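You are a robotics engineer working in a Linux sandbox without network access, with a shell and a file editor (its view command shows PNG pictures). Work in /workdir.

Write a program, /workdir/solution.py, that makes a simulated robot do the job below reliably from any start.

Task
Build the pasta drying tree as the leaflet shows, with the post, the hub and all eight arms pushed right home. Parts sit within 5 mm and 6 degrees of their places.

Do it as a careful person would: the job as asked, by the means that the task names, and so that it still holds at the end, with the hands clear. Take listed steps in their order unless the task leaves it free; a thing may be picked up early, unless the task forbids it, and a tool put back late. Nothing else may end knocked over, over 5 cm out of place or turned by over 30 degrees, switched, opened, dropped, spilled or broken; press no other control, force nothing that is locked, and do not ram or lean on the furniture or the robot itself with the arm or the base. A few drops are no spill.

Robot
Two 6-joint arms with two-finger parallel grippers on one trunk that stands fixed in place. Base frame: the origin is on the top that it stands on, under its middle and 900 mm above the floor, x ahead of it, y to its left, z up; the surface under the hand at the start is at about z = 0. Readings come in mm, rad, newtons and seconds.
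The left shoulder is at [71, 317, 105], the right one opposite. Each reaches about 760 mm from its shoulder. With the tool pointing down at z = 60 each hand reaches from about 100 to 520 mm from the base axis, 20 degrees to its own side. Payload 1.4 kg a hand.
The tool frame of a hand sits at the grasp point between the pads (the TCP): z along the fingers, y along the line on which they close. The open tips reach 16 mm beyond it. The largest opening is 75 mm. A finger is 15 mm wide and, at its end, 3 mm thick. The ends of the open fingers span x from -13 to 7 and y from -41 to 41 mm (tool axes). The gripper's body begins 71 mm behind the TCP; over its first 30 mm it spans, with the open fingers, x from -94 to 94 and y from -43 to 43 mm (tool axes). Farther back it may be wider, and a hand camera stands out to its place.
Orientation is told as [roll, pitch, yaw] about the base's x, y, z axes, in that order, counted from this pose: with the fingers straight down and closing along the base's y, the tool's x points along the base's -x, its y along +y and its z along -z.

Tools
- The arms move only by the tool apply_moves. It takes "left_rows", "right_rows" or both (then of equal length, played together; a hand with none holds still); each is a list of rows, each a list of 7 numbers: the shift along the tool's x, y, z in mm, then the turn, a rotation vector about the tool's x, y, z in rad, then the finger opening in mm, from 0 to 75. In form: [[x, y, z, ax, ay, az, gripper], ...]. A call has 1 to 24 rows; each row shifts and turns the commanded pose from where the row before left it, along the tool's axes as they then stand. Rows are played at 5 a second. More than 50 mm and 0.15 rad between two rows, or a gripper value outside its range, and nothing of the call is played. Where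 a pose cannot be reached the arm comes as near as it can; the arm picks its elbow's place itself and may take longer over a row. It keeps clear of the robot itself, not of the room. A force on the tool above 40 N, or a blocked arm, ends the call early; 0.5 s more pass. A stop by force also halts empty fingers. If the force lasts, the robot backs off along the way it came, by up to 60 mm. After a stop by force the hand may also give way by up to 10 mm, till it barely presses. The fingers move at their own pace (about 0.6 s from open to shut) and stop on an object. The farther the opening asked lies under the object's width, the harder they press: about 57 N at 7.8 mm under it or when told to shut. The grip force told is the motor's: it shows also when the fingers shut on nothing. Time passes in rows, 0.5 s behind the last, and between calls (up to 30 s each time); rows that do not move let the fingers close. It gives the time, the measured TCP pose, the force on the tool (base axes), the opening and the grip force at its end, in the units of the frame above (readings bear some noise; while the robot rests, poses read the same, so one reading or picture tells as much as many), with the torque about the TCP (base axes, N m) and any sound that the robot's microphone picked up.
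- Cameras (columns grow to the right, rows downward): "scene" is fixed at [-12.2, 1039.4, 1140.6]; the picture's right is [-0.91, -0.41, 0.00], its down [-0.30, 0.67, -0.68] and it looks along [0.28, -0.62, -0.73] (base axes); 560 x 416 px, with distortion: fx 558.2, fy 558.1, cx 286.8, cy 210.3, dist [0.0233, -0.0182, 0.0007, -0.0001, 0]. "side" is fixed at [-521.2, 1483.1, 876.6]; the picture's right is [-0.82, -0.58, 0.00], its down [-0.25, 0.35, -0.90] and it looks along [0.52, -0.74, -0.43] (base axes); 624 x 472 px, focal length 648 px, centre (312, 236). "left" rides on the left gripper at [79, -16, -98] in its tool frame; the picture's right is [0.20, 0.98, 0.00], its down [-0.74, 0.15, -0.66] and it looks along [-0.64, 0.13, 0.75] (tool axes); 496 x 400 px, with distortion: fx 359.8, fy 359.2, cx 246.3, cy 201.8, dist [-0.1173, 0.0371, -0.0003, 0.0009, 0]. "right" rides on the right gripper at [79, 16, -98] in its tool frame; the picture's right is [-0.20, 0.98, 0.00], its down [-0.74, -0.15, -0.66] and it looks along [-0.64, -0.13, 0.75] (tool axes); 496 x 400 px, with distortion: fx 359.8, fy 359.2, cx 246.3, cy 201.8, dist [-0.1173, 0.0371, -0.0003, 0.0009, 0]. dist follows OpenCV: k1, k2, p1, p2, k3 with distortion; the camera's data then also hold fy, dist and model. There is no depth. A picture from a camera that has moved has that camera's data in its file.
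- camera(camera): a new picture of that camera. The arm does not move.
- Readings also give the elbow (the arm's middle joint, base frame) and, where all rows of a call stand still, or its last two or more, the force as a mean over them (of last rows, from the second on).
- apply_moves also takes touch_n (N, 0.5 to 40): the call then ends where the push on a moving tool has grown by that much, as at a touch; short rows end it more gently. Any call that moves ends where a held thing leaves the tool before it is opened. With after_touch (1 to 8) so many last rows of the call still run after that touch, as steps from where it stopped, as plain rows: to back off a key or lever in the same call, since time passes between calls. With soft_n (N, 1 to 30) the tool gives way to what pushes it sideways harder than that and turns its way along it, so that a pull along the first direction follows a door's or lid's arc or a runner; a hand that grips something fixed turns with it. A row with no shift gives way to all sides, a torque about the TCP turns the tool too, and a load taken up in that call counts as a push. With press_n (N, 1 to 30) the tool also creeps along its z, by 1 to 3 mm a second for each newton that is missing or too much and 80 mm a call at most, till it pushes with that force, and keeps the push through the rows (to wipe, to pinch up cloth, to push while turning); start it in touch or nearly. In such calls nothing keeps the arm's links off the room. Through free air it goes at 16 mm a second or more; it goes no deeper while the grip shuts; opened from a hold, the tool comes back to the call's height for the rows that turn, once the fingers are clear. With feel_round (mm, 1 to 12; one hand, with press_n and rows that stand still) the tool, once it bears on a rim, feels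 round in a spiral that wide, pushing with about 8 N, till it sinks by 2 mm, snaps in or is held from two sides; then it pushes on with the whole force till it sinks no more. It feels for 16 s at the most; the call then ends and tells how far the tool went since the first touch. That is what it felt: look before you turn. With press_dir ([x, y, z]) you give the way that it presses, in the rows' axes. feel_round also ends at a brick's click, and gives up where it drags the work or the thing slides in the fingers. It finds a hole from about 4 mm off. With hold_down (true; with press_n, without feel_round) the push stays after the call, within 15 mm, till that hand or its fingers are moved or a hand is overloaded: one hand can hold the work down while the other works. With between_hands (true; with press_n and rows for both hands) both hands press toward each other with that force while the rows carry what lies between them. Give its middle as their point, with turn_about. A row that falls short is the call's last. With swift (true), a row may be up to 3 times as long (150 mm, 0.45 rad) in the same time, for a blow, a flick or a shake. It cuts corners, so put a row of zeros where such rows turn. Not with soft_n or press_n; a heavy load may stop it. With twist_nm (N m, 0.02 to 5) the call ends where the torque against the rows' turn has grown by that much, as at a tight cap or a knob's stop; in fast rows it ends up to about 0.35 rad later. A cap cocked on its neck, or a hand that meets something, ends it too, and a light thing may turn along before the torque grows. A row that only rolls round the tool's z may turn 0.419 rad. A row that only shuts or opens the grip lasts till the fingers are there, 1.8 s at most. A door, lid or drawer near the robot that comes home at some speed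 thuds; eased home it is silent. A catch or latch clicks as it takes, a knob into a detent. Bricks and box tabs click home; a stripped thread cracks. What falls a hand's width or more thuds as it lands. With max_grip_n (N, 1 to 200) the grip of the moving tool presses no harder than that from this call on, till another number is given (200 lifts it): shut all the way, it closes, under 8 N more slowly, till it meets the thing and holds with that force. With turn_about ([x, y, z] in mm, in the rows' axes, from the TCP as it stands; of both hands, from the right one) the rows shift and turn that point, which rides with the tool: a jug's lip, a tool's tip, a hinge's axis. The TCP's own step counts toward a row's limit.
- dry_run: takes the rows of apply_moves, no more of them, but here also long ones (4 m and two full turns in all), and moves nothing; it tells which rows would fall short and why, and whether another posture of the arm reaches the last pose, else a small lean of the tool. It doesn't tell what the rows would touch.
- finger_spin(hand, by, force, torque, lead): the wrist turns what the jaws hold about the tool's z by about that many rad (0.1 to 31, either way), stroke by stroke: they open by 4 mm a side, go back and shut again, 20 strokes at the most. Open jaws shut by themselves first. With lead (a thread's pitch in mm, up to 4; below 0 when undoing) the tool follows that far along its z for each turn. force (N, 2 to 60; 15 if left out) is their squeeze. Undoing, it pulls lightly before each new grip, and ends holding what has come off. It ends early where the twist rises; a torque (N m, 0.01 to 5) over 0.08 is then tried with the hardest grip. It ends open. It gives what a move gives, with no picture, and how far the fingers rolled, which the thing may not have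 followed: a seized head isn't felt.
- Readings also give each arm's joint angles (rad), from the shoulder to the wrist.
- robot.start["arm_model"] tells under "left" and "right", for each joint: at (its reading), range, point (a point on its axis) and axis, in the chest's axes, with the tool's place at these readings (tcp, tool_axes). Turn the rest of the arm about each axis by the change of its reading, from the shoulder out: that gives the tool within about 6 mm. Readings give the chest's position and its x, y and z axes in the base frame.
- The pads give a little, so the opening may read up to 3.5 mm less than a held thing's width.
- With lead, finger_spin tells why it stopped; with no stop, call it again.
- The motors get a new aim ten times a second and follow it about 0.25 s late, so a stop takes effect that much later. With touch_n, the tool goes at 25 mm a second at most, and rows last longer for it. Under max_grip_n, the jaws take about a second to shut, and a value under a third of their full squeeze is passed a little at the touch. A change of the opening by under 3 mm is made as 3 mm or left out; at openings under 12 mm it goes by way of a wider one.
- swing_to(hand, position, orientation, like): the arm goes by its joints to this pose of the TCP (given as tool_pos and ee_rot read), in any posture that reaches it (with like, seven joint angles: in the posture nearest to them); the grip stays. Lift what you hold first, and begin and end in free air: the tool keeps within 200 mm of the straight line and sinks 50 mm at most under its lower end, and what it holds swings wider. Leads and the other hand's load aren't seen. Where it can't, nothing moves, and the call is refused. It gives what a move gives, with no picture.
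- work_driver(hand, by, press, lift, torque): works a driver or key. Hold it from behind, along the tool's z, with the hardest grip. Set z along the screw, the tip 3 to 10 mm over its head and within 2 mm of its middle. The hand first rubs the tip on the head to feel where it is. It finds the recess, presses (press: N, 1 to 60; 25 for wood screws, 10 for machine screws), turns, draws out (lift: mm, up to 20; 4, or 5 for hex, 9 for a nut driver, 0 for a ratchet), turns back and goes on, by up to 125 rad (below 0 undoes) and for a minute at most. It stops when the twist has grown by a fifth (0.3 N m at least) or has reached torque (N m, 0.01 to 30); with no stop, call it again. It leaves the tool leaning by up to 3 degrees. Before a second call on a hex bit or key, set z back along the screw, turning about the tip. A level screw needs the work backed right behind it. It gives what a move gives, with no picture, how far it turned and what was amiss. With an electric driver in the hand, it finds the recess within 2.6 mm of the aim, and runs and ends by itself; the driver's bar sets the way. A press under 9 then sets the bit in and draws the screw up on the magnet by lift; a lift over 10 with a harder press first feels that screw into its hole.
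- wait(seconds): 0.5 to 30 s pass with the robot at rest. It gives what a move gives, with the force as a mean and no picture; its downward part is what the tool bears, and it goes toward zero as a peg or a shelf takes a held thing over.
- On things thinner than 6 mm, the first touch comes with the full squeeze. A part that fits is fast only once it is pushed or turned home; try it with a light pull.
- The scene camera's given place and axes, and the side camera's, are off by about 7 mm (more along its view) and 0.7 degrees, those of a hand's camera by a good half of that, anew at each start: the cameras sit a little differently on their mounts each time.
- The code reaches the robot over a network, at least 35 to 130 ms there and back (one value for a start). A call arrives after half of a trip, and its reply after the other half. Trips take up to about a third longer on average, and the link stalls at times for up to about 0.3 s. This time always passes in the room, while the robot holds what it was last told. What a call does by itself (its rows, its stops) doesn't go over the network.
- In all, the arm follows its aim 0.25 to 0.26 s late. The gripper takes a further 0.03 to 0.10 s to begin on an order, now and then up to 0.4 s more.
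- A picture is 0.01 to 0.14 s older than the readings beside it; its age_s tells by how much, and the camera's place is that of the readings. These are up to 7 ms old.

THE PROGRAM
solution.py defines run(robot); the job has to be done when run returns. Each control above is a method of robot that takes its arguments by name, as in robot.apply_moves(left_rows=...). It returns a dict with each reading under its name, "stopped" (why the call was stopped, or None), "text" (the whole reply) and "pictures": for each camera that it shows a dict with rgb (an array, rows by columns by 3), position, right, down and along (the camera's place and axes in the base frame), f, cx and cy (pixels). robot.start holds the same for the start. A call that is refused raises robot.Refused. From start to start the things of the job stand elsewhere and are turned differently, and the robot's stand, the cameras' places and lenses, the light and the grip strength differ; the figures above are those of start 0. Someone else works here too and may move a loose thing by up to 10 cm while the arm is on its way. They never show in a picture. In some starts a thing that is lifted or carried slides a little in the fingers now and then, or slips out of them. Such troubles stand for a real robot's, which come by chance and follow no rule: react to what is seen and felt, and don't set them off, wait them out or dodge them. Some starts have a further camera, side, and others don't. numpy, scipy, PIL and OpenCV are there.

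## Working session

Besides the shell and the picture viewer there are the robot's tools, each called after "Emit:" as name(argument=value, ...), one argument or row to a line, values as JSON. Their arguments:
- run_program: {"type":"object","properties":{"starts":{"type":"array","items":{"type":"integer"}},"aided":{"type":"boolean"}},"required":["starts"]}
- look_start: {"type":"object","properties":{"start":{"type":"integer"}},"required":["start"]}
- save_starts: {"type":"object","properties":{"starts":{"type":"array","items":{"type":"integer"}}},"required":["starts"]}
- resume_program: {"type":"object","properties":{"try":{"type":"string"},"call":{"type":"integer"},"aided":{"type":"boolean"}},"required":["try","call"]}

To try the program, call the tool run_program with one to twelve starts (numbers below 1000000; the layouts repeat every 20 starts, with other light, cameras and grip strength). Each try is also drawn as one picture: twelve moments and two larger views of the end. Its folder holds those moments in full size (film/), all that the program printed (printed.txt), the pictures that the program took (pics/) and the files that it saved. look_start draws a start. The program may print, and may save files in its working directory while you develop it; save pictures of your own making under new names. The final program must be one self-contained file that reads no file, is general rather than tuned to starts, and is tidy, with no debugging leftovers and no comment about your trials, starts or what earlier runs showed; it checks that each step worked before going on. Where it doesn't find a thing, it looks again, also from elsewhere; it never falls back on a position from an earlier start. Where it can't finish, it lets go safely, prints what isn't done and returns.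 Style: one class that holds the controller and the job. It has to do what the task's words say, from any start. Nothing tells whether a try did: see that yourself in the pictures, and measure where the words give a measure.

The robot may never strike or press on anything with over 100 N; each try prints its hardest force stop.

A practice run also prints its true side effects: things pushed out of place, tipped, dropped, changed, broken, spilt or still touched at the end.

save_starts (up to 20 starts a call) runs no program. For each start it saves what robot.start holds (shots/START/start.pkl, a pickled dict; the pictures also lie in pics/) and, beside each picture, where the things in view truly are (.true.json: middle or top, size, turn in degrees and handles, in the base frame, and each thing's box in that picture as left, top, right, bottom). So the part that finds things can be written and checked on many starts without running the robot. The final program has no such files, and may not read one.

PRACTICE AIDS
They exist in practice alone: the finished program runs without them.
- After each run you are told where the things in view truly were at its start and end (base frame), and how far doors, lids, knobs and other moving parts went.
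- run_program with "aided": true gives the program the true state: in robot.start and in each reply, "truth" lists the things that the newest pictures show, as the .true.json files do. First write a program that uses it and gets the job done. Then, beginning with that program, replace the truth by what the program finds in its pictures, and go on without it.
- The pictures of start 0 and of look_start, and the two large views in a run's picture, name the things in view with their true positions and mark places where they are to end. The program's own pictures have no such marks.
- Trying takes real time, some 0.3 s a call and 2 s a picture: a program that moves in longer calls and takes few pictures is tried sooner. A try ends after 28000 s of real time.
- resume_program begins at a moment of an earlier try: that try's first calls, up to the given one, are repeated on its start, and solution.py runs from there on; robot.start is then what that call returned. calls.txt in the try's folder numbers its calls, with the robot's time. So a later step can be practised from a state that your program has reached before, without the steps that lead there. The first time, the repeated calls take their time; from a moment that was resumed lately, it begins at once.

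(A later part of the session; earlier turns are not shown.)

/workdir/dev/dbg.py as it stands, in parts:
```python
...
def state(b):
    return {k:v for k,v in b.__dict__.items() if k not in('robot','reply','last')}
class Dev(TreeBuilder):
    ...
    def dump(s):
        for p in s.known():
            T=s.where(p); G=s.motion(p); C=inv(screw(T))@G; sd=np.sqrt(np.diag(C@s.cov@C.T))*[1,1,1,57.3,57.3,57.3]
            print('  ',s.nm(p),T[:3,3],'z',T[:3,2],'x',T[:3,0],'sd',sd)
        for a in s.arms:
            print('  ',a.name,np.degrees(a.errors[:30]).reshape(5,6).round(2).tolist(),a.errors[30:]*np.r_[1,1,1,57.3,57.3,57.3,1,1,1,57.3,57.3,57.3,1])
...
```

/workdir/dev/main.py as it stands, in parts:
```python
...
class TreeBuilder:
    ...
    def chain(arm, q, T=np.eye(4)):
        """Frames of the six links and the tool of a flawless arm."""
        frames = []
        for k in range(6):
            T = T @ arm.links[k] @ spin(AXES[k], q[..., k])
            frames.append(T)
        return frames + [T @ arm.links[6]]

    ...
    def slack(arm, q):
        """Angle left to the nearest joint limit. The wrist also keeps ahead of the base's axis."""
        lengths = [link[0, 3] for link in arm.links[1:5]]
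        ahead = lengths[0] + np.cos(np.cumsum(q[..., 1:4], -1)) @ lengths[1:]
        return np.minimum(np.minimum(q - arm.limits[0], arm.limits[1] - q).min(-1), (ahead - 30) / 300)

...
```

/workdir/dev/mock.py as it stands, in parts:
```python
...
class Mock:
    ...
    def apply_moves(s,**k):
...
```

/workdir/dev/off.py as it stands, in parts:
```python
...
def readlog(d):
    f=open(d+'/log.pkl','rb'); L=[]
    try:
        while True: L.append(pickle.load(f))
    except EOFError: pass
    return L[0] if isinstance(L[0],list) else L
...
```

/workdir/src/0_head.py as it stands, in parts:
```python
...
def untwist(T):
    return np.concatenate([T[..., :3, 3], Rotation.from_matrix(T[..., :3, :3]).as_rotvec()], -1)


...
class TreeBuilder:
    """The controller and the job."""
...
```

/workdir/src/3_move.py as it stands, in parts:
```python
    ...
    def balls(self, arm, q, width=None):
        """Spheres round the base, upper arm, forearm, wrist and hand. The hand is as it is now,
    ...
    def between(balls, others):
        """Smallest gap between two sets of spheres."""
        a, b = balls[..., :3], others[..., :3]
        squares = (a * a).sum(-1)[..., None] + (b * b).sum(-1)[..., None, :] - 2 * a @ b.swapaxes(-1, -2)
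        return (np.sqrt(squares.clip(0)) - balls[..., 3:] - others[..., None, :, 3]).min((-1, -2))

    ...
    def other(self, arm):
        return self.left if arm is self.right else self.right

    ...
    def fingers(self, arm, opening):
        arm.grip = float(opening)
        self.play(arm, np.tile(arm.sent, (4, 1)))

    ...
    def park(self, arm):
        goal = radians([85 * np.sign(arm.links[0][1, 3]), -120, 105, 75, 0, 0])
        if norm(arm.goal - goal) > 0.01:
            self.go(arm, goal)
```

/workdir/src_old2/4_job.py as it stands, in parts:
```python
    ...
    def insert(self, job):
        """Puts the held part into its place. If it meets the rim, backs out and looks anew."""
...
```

```bash
cd /workdir; cat > solution.py <<'E'
import sys; sys.path.insert(0,'/workdir/dev')
from dbg import *
from off import readlog
def run(robot):
    L=readlog('/workdir/runs/029_start22'); kw=L[68][1]
    t=time.time(); r=robot.dry_run(**kw); print({k:v for k,v in r.items() if k!='pictures'},time.time()-t)
    t=time.time(); r=robot.dry_run(left_rows=kw['left_rows'][:5]); print({k:v for k,v in r.items() if k!='pictures'},time.time()-t)
    r=robot.apply_moves(**kw); print(r['left_tool_pos'],r['left_ee_rot'])
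    for k in range(2):
        r=robot.apply_moves(left_rows=[[0]*6+[75]]*3); print(r['left_tool_pos'],r['left_ee_rot'],[k for k in r if 'reach' in k])
E
```

```text
(no output)
```

Emit:
resume_program(
  try="029_start22",
  call=67,
)

```text
start 22: the program ran to its end; ended at 180 s after 5 calls; force stops 0; side effects: none; picture: runs/030_start22/film.png
truly, at the start (base frame, mm): drying tree post middle [360.0, 70.0, 20.0], turned -90.0 degrees; drying tree hub middle [440.0, 365.0, 38.0], turned -90.0 degrees; drying arm middle [420.0, 444.0, 24.0], turned -90.0 degrees; drying arm middle [420.0, 488.0, 24.0], turned -90.0 degrees; drying arm middle [420.0, 532.0, 24.0], turned -90.0 degrees; drying arm middle [420.0, 576.0, 24.0], turned -90.0 degrees; drying arm middle [420.0, -6.0, 24.0], turned -90.0 degrees; drying arm middle [420.0, -50.0, 24.0], turned -90.0 degrees; drying arm middle [420.0, -94.0, 24.0], turned -90.0 degrees; drying arm middle [420.0, -138.0, 24.0], turned -90.0 degrees; pasta dough piece middle [320.0, -360.0, 8.0], turned 100.0 degrees; salad spinner lid middle [658.0, -220.0, 143.0], turned to -0.0 degrees (shut 0.0, open 100.0); spinner basket middle [660.0, -220.0, 57.0], turned to 0.0 degrees (shut 0.0, open 360.0); salad spinner middle [669.0, -220.0, 70.0], turned -90.0 degrees; bean cup middle [289.0, 799.0, 35.0], turned 120.0 degrees; salad spinner crank middle [707.0, -220.0, 184.0], turned to 0.0 degrees (shut 0.0, open 360.0)
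truly, at the end (base frame, mm): drying tree post middle [363.0, 195.0, 144.0], turned -95.0 degrees; drying tree hub middle [440.0, 365.0, 38.0], turned -90.0 degrees; drying arm middle [420.0, 444.0, 24.0], turned -90.0 degrees; drying arm middle [420.0, 488.0, 24.0], turned -90.0 degrees; drying arm middle [420.0, 532.0, 24.0], turned -90.0 degrees; drying arm middle [420.0, 576.0, 24.0], turned -90.0 degrees; drying arm middle [420.0, -6.0, 24.0], turned -90.0 degrees; drying arm middle [420.0, -50.0, 24.0], turned -90.0 degrees; drying arm middle [420.0, -94.0, 24.0], turned -90.0 degrees; drying arm middle [420.0, -138.0, 24.0], turned -90.0 degrees; drying tree foot middle [363.0, 195.0, 21.0], turned -95.0 degrees; green pastry board middle [365.0, 220.0, 12.0], turned -90.0 degrees; pasta dough piece middle [320.0, -360.0, 8.0], turned 100.0 degrees; drying tree leaflet middle [640.0, 300.0, 133.0], turned -90.0 degrees
truly, parts that move: salad spinner lid turns from 0 (shut) to 100 (open) degrees: -0 at the start, -0 to -0 on the way, -0 at the end; spinner basket turns from 0 (shut) to 360 (open) degrees: 0 at the start, 0 to 0 on the way, 0 at the end; salad spinner crank turns from 0 (shut) to 360 (open) degrees: 0 at the start, 0 to 0 on the way, 0 at the end
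{'stopped': None, 'text': "left hand would fall short: row 8 (row 8: the arm would meet the robot's body; short by 18.0 mm and 0.087 rad; no clear posture reaches the last pose from here; it does with the tool turned by [-0.087, 0.244, -0.052] rad about the base axes)", 'left hand would fall short': "row 8 (row 8: the arm would meet the robot's body; short by 18.0 mm and 0.087 rad; no clear posture reaches the last pose from here; it does with the tool turned by [-0.087, 0.244, -0.052] rad about the base axes)"} 0.1309216022491455
{'stopped': None, 'text': 'every row is in reach', 'every row is in reach': ''} 0.09425830841064453
[217.9, 174.0, 59.3] [0.455, -0.831, -0.478]
[217.9, 173.9, 59.3] [0.454, -0.831, -0.478] []
[217.9, 173.9, 59.4] [0.454, -0.831, -0.478] []
```

```bash
cd /workdir; cat > solution.py <<'E'
import sys; sys.path.insert(0,'/workdir/dev')
from dbg import *
import re
def run(robot):
    b=TreeBuilder(robot); rng=np.random.default_rng(1); out=[]
    for a in b.arms: b.fingers(a,75)
    b.park(b.right); b.park(b.left)
    t0=time.time()
    for mode,a,N in (('base',b.left,700),('mast',b.left,200),('other',b.right,400),('mast',b.right,100),('base',b.right,150)):
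        o=b.other(a); ob=np.vstack(b.balls(o,o.q)); got=0
        while got<N:
            q=rng.uniform(a.limits[0]+.06,a.limits[1]-.06,(3000,6)); q=q[b.slack(a,q)>0.05]
            base,upper,fore,wrist,hand=b.balls(a,q); mov=np.concatenate([fore,wrist,hand],-2)
            ok=(mov[...,2]-mov[...,3]).min(-1)>15
            if mode=='base': g=b.between(np.concatenate([wrist,hand],-2),np.concatenate([base,upper],-2)); ok&=(g>0)&(g<45)
            elif mode=='mast': g=(np.hypot((mov[...,0]-20).clip(0),mov[...,1])-50-mov[...,3]).min(-1); ok&=(g>-15)&(g<20)
            else:
                ok&=hand[:,0,1]>100; q,mov=q[ok],mov[ok]; g=b.between(mov,ob); ok=(g>-5)&(g<30)&((np.hypot((mov[...,0]-20).clip(0),mov[...,1])-50-mov[...,3]).min(-1)>10)
            for goal in q[ok][:N-got]:
                mid=np.array([goal[0] if mode=='base' else 0,*np.radians([-90,70,20,0,0])])
                path=np.vstack([np.linspace(a.sent,mid,6)[1:],mid+(goal-mid)*(1-np.linspace(1,0,20)[1:,None]**2)])
                T=b.chain(a,np.vstack([a.sent,path]))[6]; rows=np.c_[untwist(inv(T[:-1])@T[1:]),np.full(24,75.)].tolist()
                try: r=robot.dry_run(**{a.name+'_rows':rows})
                except robot.Refused as e: out.append((mode,a.name,None,str(e))); got+=1; continue
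                out.append((mode,a.name,path,r['text'])); got+=1
        print(mode,a.name,time.time()-t0)
    pickle.dump((out,state(b)),open('/workdir/tmp/dry.pkl','wb'))
E
```

```text
(no output)
```

Emit:
run_program(
  starts=[0],
  aided=true,
)

```text
start 0: the program ran to its end; ended at 189 s after 1554 calls; force stops 0; side effects: none; picture: runs/031_start0/film.png
truly, at the start (base frame, mm): drying tree post middle [360.0, 70.0, 20.0], turned -90.0 degrees; drying tree hub middle [440.0, 365.0, 38.0], turned -90.0 degrees; drying arm middle [420.0, 444.0, 24.0], turned -90.0 degrees; drying arm middle [420.0, 488.0, 24.0], turned -90.0 degrees; drying arm middle [420.0, 532.0, 24.0], turned -90.0 degrees; drying arm middle [420.0, 576.0, 24.0], turned -90.0 degrees; drying arm middle [420.0, -6.0, 24.0], turned -90.0 degrees; drying arm middle [420.0, -50.0, 24.0], turned -90.0 degrees; drying arm middle [420.0, -94.0, 24.0], turned -90.0 degrees; drying arm middle [420.0, -138.0, 24.0], turned -90.0 degrees; pasta dough piece middle [320.0, -360.0, 8.0], turned 100.0 degrees; salad spinner lid middle [658.0, -220.0, 143.0], turned to -0.0 degrees (shut 0.0, open 100.0); spinner basket middle [660.0, -220.0, 57.0], turned to 0.0 degrees (shut 0.0, open 360.0); salad spinner middle [669.0, -220.0, 70.0], turned -90.0 degrees; bean cup middle [289.0, 799.0, 35.0], turned 120.0 degrees; salad spinner crank middle [707.0, -220.0, 184.0], turned to 0.0 degrees (shut 0.0, open 360.0)
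truly, at the end (base frame, mm): drying tree post middle [360.0, 70.0, 20.0], turned -90.0 degrees; drying tree hub middle [440.0, 365.0, 38.0], turned -90.0 degrees; drying arm middle [420.0, 444.0, 24.0], turned -90.0 degrees; drying arm middle [420.0, 488.0, 24.0], turned -90.0 degrees; drying arm middle [420.0, 532.0, 24.0], turned -90.0 degrees; drying arm middle [420.0, 576.0, 24.0], turned -90.0 degrees; drying arm middle [420.0, -6.0, 24.0], turned -90.0 degrees; drying arm middle [420.0, -50.0, 24.0], turned -90.0 degrees; drying arm middle [420.0, -94.0, 24.0], turned -90.0 degrees; drying arm middle [420.0, -138.0, 24.0], turned -90.0 degrees; pasta dough piece middle [320.0, -360.0, 8.0], turned 100.0 degrees; bean cup middle [289.0, 799.0, 35.0], turned 120.0 degrees; drying tree foot middle [325.0, 220.0, 21.0], turned -90.0 degrees
truly, parts that move: salad spinner lid turns from 0 (shut) to 100 (open) degrees: -0 at the start, -0 to -0 on the way, -0 at the end; spinner basket turns from 0 (shut) to 360 (open) degrees: 0 at the start, 0 to 0 on the way, 0 at the end; salad spinner crank turns from 0 (shut) to 360 (open) degrees: 0 at the start, 0 to 0 on the way, 0 at the end
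base left 195.1852126121521
mast left 238.61969757080078
other right 317.3459429740906
mast right 338.74651980400085
base right 381.93747639656067
```

```bash
cd /workdir; wc -l src/*.py; cat src/0_head.py src/1_kin.py
```

```text
  198 src/0_head.py
  177 src/1_kin.py
  427 src/2_vis.py
  217 src/3_move.py
  545 src/4_job.py
 1564 total
"""Builds the pasta drying tree: post into foot, hub onto post, a cross of arms, then four more.

The robot's readings are some degrees off, so one Kalman filter holds the errors of both robot
arms and the poses of all parts, and fits the parts' outlines to every hand-camera picture. One
hand puts a part in while the other hand's camera watches it. The tree's arms are called rods
here. Lengths are in mm, angles in rad.
"""
from types import SimpleNamespace

import cv2
import numpy as np
from numpy import pi, radians
from numpy.linalg import inv, norm
from scipy.optimize import linear_sum_assignment
from scipy.spatial.transform import Rotation

X, Y, Z = np.eye(3)
Rec = type('Rec', (SimpleNamespace,), {'__eq__': object.__eq__})  # a record, equal to itself alone


def pose(R=np.eye(3), p=(0, 0, 0)):
    """4 x 4 transform; like the helpers below it also takes stacks."""
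    R, p = np.asarray(R, float), np.asarray(p, float)
    T = np.zeros(np.broadcast_shapes(R.shape[:-2], p.shape[:-1]) + (4, 4))
    T[..., :3, :3], T[..., :3, 3], T[..., 3, 3] = R, p, 1
    return T


def shift(p):
    return pose(p=p)


def spin(axis, angle):
    """Turn about X, Y or Z."""
    k = int(np.argmax(axis))
    i, j = (k + 1) % 3, (k + 2) % 3
    T = np.zeros(np.shape(angle) + (4, 4))
    T[..., k, k] = T[..., 3, 3] = 1
    T[..., i, i] = T[..., j, j] = np.cos(angle)
    T[..., j, i], T[..., i, j] = np.sin(angle), -np.sin(angle)
    return T


def twist(v):
    """Transform from a shift and a rotation vector."""
    v = np.array(v, float)
    return pose(Rotation.from_rotvec(v[..., 3:]).as_matrix(), v[..., :3])


def untwist(T):
    return np.concatenate([T[..., :3, 3], Rotation.from_matrix(T[..., :3, :3]).as_rotvec()], -1)


def screw(T):
    """Maps a small twist in frame T to the same motion in the base frame."""
    R = T[:3, :3]
    return np.block([[R, np.cross(np.eye(3), T[:3, 3]) @ R], [np.zeros((3, 3)), R]])


def carry(T, points):
    return np.asarray(points, float) @ T[..., :3, :3].swapaxes(-1, -2) + T[..., None, :3, 3]


def unit(v):
    return v / (norm(v, axis=-1, keepdims=True) + 1e-12)


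def wrap(angle, period=2 * pi):
    return (angle + period / 2) % period - period / 2


def beads(a, b, radius):
    """Spheres (x, y, z, radius) strung from a to b."""
    n = int(np.ceil(norm(np.subtract(b, a)) / max(1.1 * radius, 10))) + 1
    return np.c_[np.linspace(a, b, n), np.full(n, radius)]


def carry_balls(T, balls):
    radii = np.broadcast_to(balls[:, 3:], T.shape[:-2] + (len(balls), 1))
    return np.concatenate([carry(T, balls[:, :3]), radii], -1)


def ring(radius, z, n):
    a = np.arange(n) * 2 * pi / n
    return np.c_[radius * np.cos(a), radius * np.sin(a), np.full(n, z)]


def square(half, z):
    return np.array([[half, half, z], [-half, half, z], [-half, -half, z], [half, -half, z]])


def disc(radius, z0, z1, bevel, n=48):
    """Corners of a cylinder with rounded rims."""
    steps = [(bevel, 0), (0.3 * bevel, 0.3 * bevel), (0, bevel)]
    return np.vstack([ring(radius - a, z, n) for a, b in steps for z in (z0 + b, z1 - b)])


def bar(half, z0, z1, bevel):
    """Corners of a square bar with bevelled edges."""
    low = half - bevel
    return np.vstack([square(1, z + s * dz) * [a, b, 1] for z, s in ((z0, 1), (z1, -1))
                      for a, b, dz in ((low, low, 0), (half, low, bevel), (low, half, bevel))])


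def bar_grips(depth, alongs):
    """Tool poses on a bar that lies with its x up."""
    along, pitch, flip = np.reshape(np.meshgrid(alongs, np.arange(-45, 46, 7.5), (0, pi)), (3, -1))
    return shift(depth * X + np.outer(along, Z)) @ spin(Y, -pi / 2 - radians(pitch)) @ spin(Z, flip)


def knob_grips():
    heading, pitch = radians(np.reshape(np.meshgrid(np.arange(0, 45, 7.5), (45, 50, 55, 60)), (2, -1)))
    return shift(53 * Z) @ spin(Z, heading) @ spin(Y, pi - pitch)


DOWN = spin(Y, pi)

# The kit. Each part goes into its seat along its own -z, by its depth, with the point lead ahead.
# It is sighted hover out of its seat, and under its push the hand and the tree yield by give.
BOARD = 8.0
FOOT_HEIGHT = 26.0
SHOULDER, TENON = 110.0, 20.0
HUB_RADIUS, HUB_HEIGHT, HOLE_LEVEL, HOLE_DEPTH = 40.0, 34.0, 18.4, 22.0
KNOB_LEVEL = 51.0
ROD_HALF = 85.0
DROOP = radians(2.8)  # of a rod that rests in its hole
HOLE_FRAMES = (spin(Z, np.arange(8) * pi / 4) @ shift([HUB_RADIUS, 0, HOLE_LEVEL])
               @ spin(Y, radians(82)))
RACK_RAILS = np.vstack([beads([-6, -30, z], [-6, 30, z], 9.5) for z in (-55, 55)])  # about a rod
KIT = {
    'foot': Rec(solids=[('wood', disc(80, 0, FOOT_HEIGHT, 2, 96))],
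                holes=[(shift(FOOT_HEIGHT * Z), square(8.3, -0.6))],
                hull=[(80, 0, FOOT_HEIGHT)], balls=np.c_[ring(66, 13, 24), np.full(24, 14)], lead=0),
    'post': Rec(solids=[('wood', bar(12, -SHOULDER, SHOULDER, 1.1)),
                        ('wood', bar(8.2, SHOULDER, SHOULDER + TENON, 0.8)),
                        ('wood', bar(8.2, -SHOULDER - TENON, -SHOULDER, 0.8))],
                holes=[], hull=[(15, -130, 130)], balls=beads(-117 * Z, 117 * Z, 15),
                grips=bar_grips(6.5, (-30, -15, 0, 15, 30)), width=24, opening=55,
                lead=-SHOULDER - TENON, depth=TENON, hover=95, give=4),
    'hub': Rec(solids=[('wood', disc(HUB_RADIUS, 0, HUB_HEIGHT, 2.2)),
                       ('red', np.vstack([ring(11, 42, 32), disc(15, 44, 60, 2.8, 32)])),
                       ('mask', disc(11, HUB_HEIGHT, 43, 0, 12))],
               holes=[(T, ring(6.25, -1.8, 16)) for T in HOLE_FRAMES] + [(DOWN, square(8.3, -0.6))],
               hull=[(HUB_RADIUS, 0, HUB_HEIGHT), (15, HUB_HEIGHT, 60)],
               balls=np.c_[ring(24, 17, 8), np.full(8, 19)],
               grips=knob_grips(), width=30, opening=55, lead=0, depth=TENON, hover=42, give=4),
    'rod': Rec(solids=[('wood', disc(6, -ROD_HALF, ROD_HALF, 1.5, 24))],
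               holes=[], hull=[(6, -ROD_HALF, ROD_HALF)], balls=beads(-80 * Z, 80 * Z, 7),
               grips=bar_grips(5, (-12, 0, 12, 24, 36)), width=12, opening=42,
               lead=-ROD_HALF, depth=HOLE_DEPTH, hover=44, give=7),
}

# The robot.
WORKPLACE = np.array([365, 195, BOARD])  # where both hands reach and see all round the tree
JOINTS = [0, 1, 3, 4, 5, 6]
AXES = [Z, Y, Y, Y, Z, X]
LEVERS = np.array([400, 450, 350, 240, 170, 110.0])  # mm of hand travel per rad
MASSES = [(1, 1.24, [132, 0, 0]), (2, 0.85, [126, 0, 0]), (3, 0.46, [52, 0, 30]),
          (4, 0.35, [25, 0, 0]), (6, 0.65, [-38, 0, -85])]  # frame, kg, centre
# Sections of a finger: x from, x to, inner and outer face (from the opening), z.
FINGER = [(-5.6, 6.5, 0.2, 3.0, 16), (-28.8, 6.8, 0.8, 7.6, -11.2), (-62, 7, 3.3, 23.5, -50),
          (-80, 8, 3.3, 26, -71)]
# Spread of an arm's errors. Per joint: offset, give per N m, play under gravity, play by the
# way it last moved, and a rest that changes with posture. Then base, camera mount, edge bias.
ARM_ERRORS = np.r_[radians([1.2, 1.2, 1.2, 2.2, 2.2, 2.2]),
                   radians([0.05, 0.08, 0.08, 0.2, 0.35, 0.6]), radians([0.15] * 6),
                   radians([0.05] * 6), radians([0.05, 0.05, 0.05, 0.12, 0.12, 0.12]),
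                   [8] * 3, radians([0.6] * 3), 2.6, 2.6, 4.2, radians([0.25] * 3), 0.2]
USUAL_ERRORS = np.r_[np.zeros(6), radians([0, 0.04, 0.04, 0.45, 0.75, 0.3]),
                     radians([0, 0, 0, 0.1, 0.15, 0.05]), radians([-0.09, -0.04, 0, 0, 0, -0.02]),
                     np.zeros(19)]
DRIFT, BASE, MOUNT, BIAS = np.arange(24, 30), np.arange(30, 36), np.arange(36, 42), 42


class TreeBuilder:
    """The controller and the job."""

    def __init__(self, robot):
        self.robot = robot
        self.rng = np.random.default_rng(0)
        self.size = 0
        self.left, self.right = self.arms = [self.make_arm(name) for name in ('left', 'right')]
        kinds = ['foot', 'post', 'hub'] + ['rod'] * 8
        self.parts = [Rec(kind=kind, slots=self.reserve(6), T=None, parent=None, last=None, absent=0)
                      for kind in kinds]
        self.foot, self.post, self.hub, *self.rods = self.parts
        self.places, self.job, self.shunned = self.make_places(), None, []
        self.cov = np.zeros((self.size, self.size))
        for arm in self.arms:
            self.cov[arm.slots, arm.slots] = ARM_ERRORS ** 2
        self.bench = np.array([[0, -250], [470, 620.0]])  # corners of the area free of clutter
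        self.note(robot.start)

    def reserve(self, n):
        """Indices of n new entries in the filter's state."""
        self.size += n
        return np.arange(self.size - n, self.size)

    # ---------------------------------------------------------------- kinematics

    def make_arm(self, name):
        """Link lengths, joint limits and collision spheres from the robot's own arm model."""
        start = self.robot.start
        model = {key: np.array(value) for key, value in start['arm_model'][name].items()}
        chest = pose(np.array(start['chest axes']).T, start['chest position'])
        point = carry(chest, model['point'][JOINTS])
        axis = unit(model['axis'][JOINTS] @ chest[:3, :3].T)
        tool = chest @ twist(untwist(pose(model['tool_axes'].T, model['tcp'])))
        wrist = point[5] + axis[5] * ((point[4] - point[5]) @ axis[5])
        lengths = [norm((point[1] - point[0])[:2]), norm(point[2] - point[1]),
                   norm(point[3] - point[2]), norm(wrist - point[3]), 0]
        flange = spin(Y, pi / 2) @ shift((tool[:3, 3] - wrist) @ tool[:3, :3])
        links = [shift([*point[0][:2], point[1][2]])] + [shift(d * X) for d in lengths] + [flange]
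        arm = Rec(name=name, kind='hand', links=links, slots=self.reserve(len(ARM_ERRORS)),
                  errors=USUAL_ERRORS.copy(), way=np.zeros(6), trim=np.zeros(6), grip=75.0, held=None)
        q = self.solve(arm, tool)
        frames = self.chain(arm, q)
        sign = np.sign([frames[k][:3, :3] @ AXES[k] @ axis[k] for k in range(6)])
        arm.limits = np.sort(q + sign * (model['range'][JOINTS].T - model['at'][JOINTS]), 0)
        arm.limits[0, 2] = radians(8)  # the elbow stays bent one way
        upper, fore, hand = lengths[1:4]
        knee = [14, 0, 58]
        arm.balls = [beads([0, 0, -85], [15, 0, 0], 45), beads(40 * X, upper * X, 38),
                     np.vstack([beads(0 * X, knee, 42), beads(knee, fore * X, 34)]),
                     np.vstack([beads(-12 * Y, 12 * Y, 36), beads(35 * X, hand * X, 36),
                                beads([hand, 0, 45], [hand, 0, 62], 37)])]
        reading = self.reading(start, name)
        arm.lens = inv(reading) @ self.camera_pose(start['pictures'][name])
        arm.q = arm.goal = arm.sent = self.solve(arm, reading)
        return arm

    @staticmethod
    def reading(reply, name):
        turn = Rotation.from_euler('xyz', reply[name + '_ee_rot']).as_matrix()
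        return pose(turn, reply[name + '_tool_pos']) @ DOWN

    @staticmethod
    def camera_pose(picture):
        axes = np.array([picture['right'], picture['down'], picture['along']]).T
        return twist(untwist(pose(axes, picture['position'])))

    @staticmethod
    def chain(arm, q, T=np.eye(4)):
        """Frames of the six links and the tool of a flawless arm."""
        frames = []
        for k in range(6):
            T = T @ arm.links[k] @ spin(AXES[k], q[..., k])
            frames.append(T)
        return frames + [T @ arm.links[6]]

    @staticmethod
    def solve(arm, T):
        """Joint angles of a flawless arm; out of reach, the elbow comes out straight."""
        wrist = T @ inv(arm.links[6])
        x, y, z = np.moveaxis(wrist[..., :3, 3] - arm.links[0][:3, 3], -1, 0)
        azimuth = np.arctan2(y, x)
        R = spin(Z, -azimuth) @ wrist
        yaw, pitch = np.arcsin(R[..., 1, 0].clip(-1, 1)), np.arctan2(-R[..., 2, 0], R[..., 0, 0])
        offset, upper, fore, hand = (link[0, 3] for link in arm.links[1:5])
        r, z = np.hypot(x, y) - offset - hand * np.cos(pitch), z + hand * np.sin(pitch)
        bend = np.arccos(np.clip((r * r + z * z - upper ** 2 - fore ** 2) / (2 * upper * fore), -1, 1))
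        lift = -np.arctan2(z, r) - np.arctan2(fore * np.sin(bend), upper + fore * np.cos(bend))
        R = spin(Z, -yaw) @ spin(Y, -pitch) @ R
        roll = np.arctan2(R[..., 2, 1], R[..., 1, 1])
        return np.stack([azimuth, lift, bend, pitch - lift - bend, yaw, roll], -1)

    @staticmethod
    def torques(frames, point, force):
        """Joint torques (N m) from a force at a point."""
        return np.stack([(np.cross(point - F[..., :3, 3], force) * (F[..., :3, :3] @ a)).sum(-1)
                         for F, a in zip(frames, AXES)], -1) / 1000

    def error_terms(self, arm, q):
        """What the five kinds of joint error are multiplied by."""
        frames = self.chain(arm, q)
        torque = sum(
            self.torques(frames, carry(frames[k], [centre])[..., 0, :], -9.81 * mass * Z)
            * (np.arange(6) <= k) for k, mass, centre in MASSES)
        return np.stack(np.broadcast_arrays(1.0, torque, np.tanh(torque / 0.05), arm.way, 1.0), -2)

    def joint_errors(self, arm, q):
        return (self.error_terms(arm, q) * arm.errors[:30].reshape(5, 6)).sum(-2)

    @staticmethod
    def base(arm):
        return arm.links[0] @ twist(arm.errors[BASE]) @ inv(arm.links[0])

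    def frames(self, arm, q):
        """Where the links and the tool truly are at the reading q."""
        return self.chain(arm, q + self.joint_errors(arm, q), self.base(arm))

    def aim(self, arm, T):
        """The reading at which the tool truly is at T."""
        q = self.solve(arm, inv(self.base(arm)) @ T)
        return q - self.joint_errors(arm, q - self.joint_errors(arm, q))

    @staticmethod
    def slack(arm, q):
        """Angle left to the nearest joint limit. The wrist also keeps ahead of the base's axis."""
        lengths = [link[0, 3] for link in arm.links[1:5]]
        ahead = lengths[0] + np.cos(np.cumsum(q[..., 1:4], -1)) @ lengths[1:]
        return np.minimum(np.minimum(q - arm.limits[0], arm.limits[1] - q).min(-1), (ahead - 30) / 300)

    # ---------------------------------------------------------------- the filter

    def where(self, thing):
        """Pose of a hand or a part. A part's T is relative to the hand or part that bears it."""
        if thing is None:
            return np.eye(4)
        if thing.kind == 'hand':
            return self.frames(thing, thing.q)[6]
        return self.where(thing.parent) @ thing.T

    def eye(self, arm):
        return self.where(arm) @ self.mount(arm)

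    @staticmethod
    def mount(arm):
        return arm.lens @ twist(arm.errors[MOUNT])

    def motion(self, thing):
        """How a hand or part moves with each entry of the state (6 x size)."""
        if thing is not None and thing.kind != 'hand':
            G = self.motion(thing.parent)
            G[:, thing.slots] += screw(self.where(thing))
            return G
        G = np.zeros((6, self.size))
        if thing is not None:
            joints = np.array([screw(F)[:, 3:] @ a for F, a in zip(self.frames(thing, thing.q), AXES)])
            G[:, thing.slots[:30]] = np.tile(joints.T, 5) * self.error_terms(thing, thing.q).ravel()
            G[:, thing.slots[BASE]] = screw(thing.links[0])
        return G

    def nudge(self, step):
        for arm in self.arms:
            arm.errors = arm.errors + step[arm.slots]
        for part in self.known():
            part.T = part.T @ twist(step[part.slots])

    def known(self):
        return [part for part in self.parts if part.T is not None]

    def put(self, part, parent, T, mm, degrees):
        """Starts a part afresh at T on its parent, with this spread along and about its axes."""
        part.parent, part.T = parent, T
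        self.cov[part.slots] = self.cov[:, part.slots] = 0
        self.loosen(part, mm, degrees)

    def attach(self, part, parent, turn=np.eye(4)):
        """Lets another hand or part bear a part. A turn renames the axes of a symmetric part."""
        T = self.where(part) @ turn
        A = np.eye(self.size)
        A[part.slots] = inv(screw(T)) @ (self.motion(part) - self.motion(parent))
        self.cov = A @ self.cov @ A.T
        part.parent, part.T = parent, inv(self.where(parent)) @ T

    def loosen(self, part, mm, degrees, about=np.eye(4)):
        """Allows for the part having moved, along and about the axes of a frame on it."""
        spread = screw(about) * np.r_[np.ones(3) * mm, np.ones(3) * radians(degrees)]
        self.cov[np.ix_(part.slots, part.slots)] += spread @ spread.T

    def note(self, reply):
        """Takes in new readings. An arm that has moved forgets its posture-bound error."""
        self.reply = reply
        for arm in self.arms:
            q = self.solve(arm, self.reading(reply, arm.name))
            keep = np.exp(-norm(q - arm.q) / 0.8)
            slots = arm.slots[DRIFT]
            self.cov[slots] *= keep
            self.cov[:, slots] *= keep
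            self.cov[slots, slots] += (1 - keep ** 2) * ARM_ERRORS[DRIFT] ** 2
            arm.errors[DRIFT] *= keep
            arm.way = np.clip(arm.way + (q - arm.q) / radians(0.15), -1, 1)
            arm.q, arm.width = q, reply[arm.name + '_gripper_width']
```

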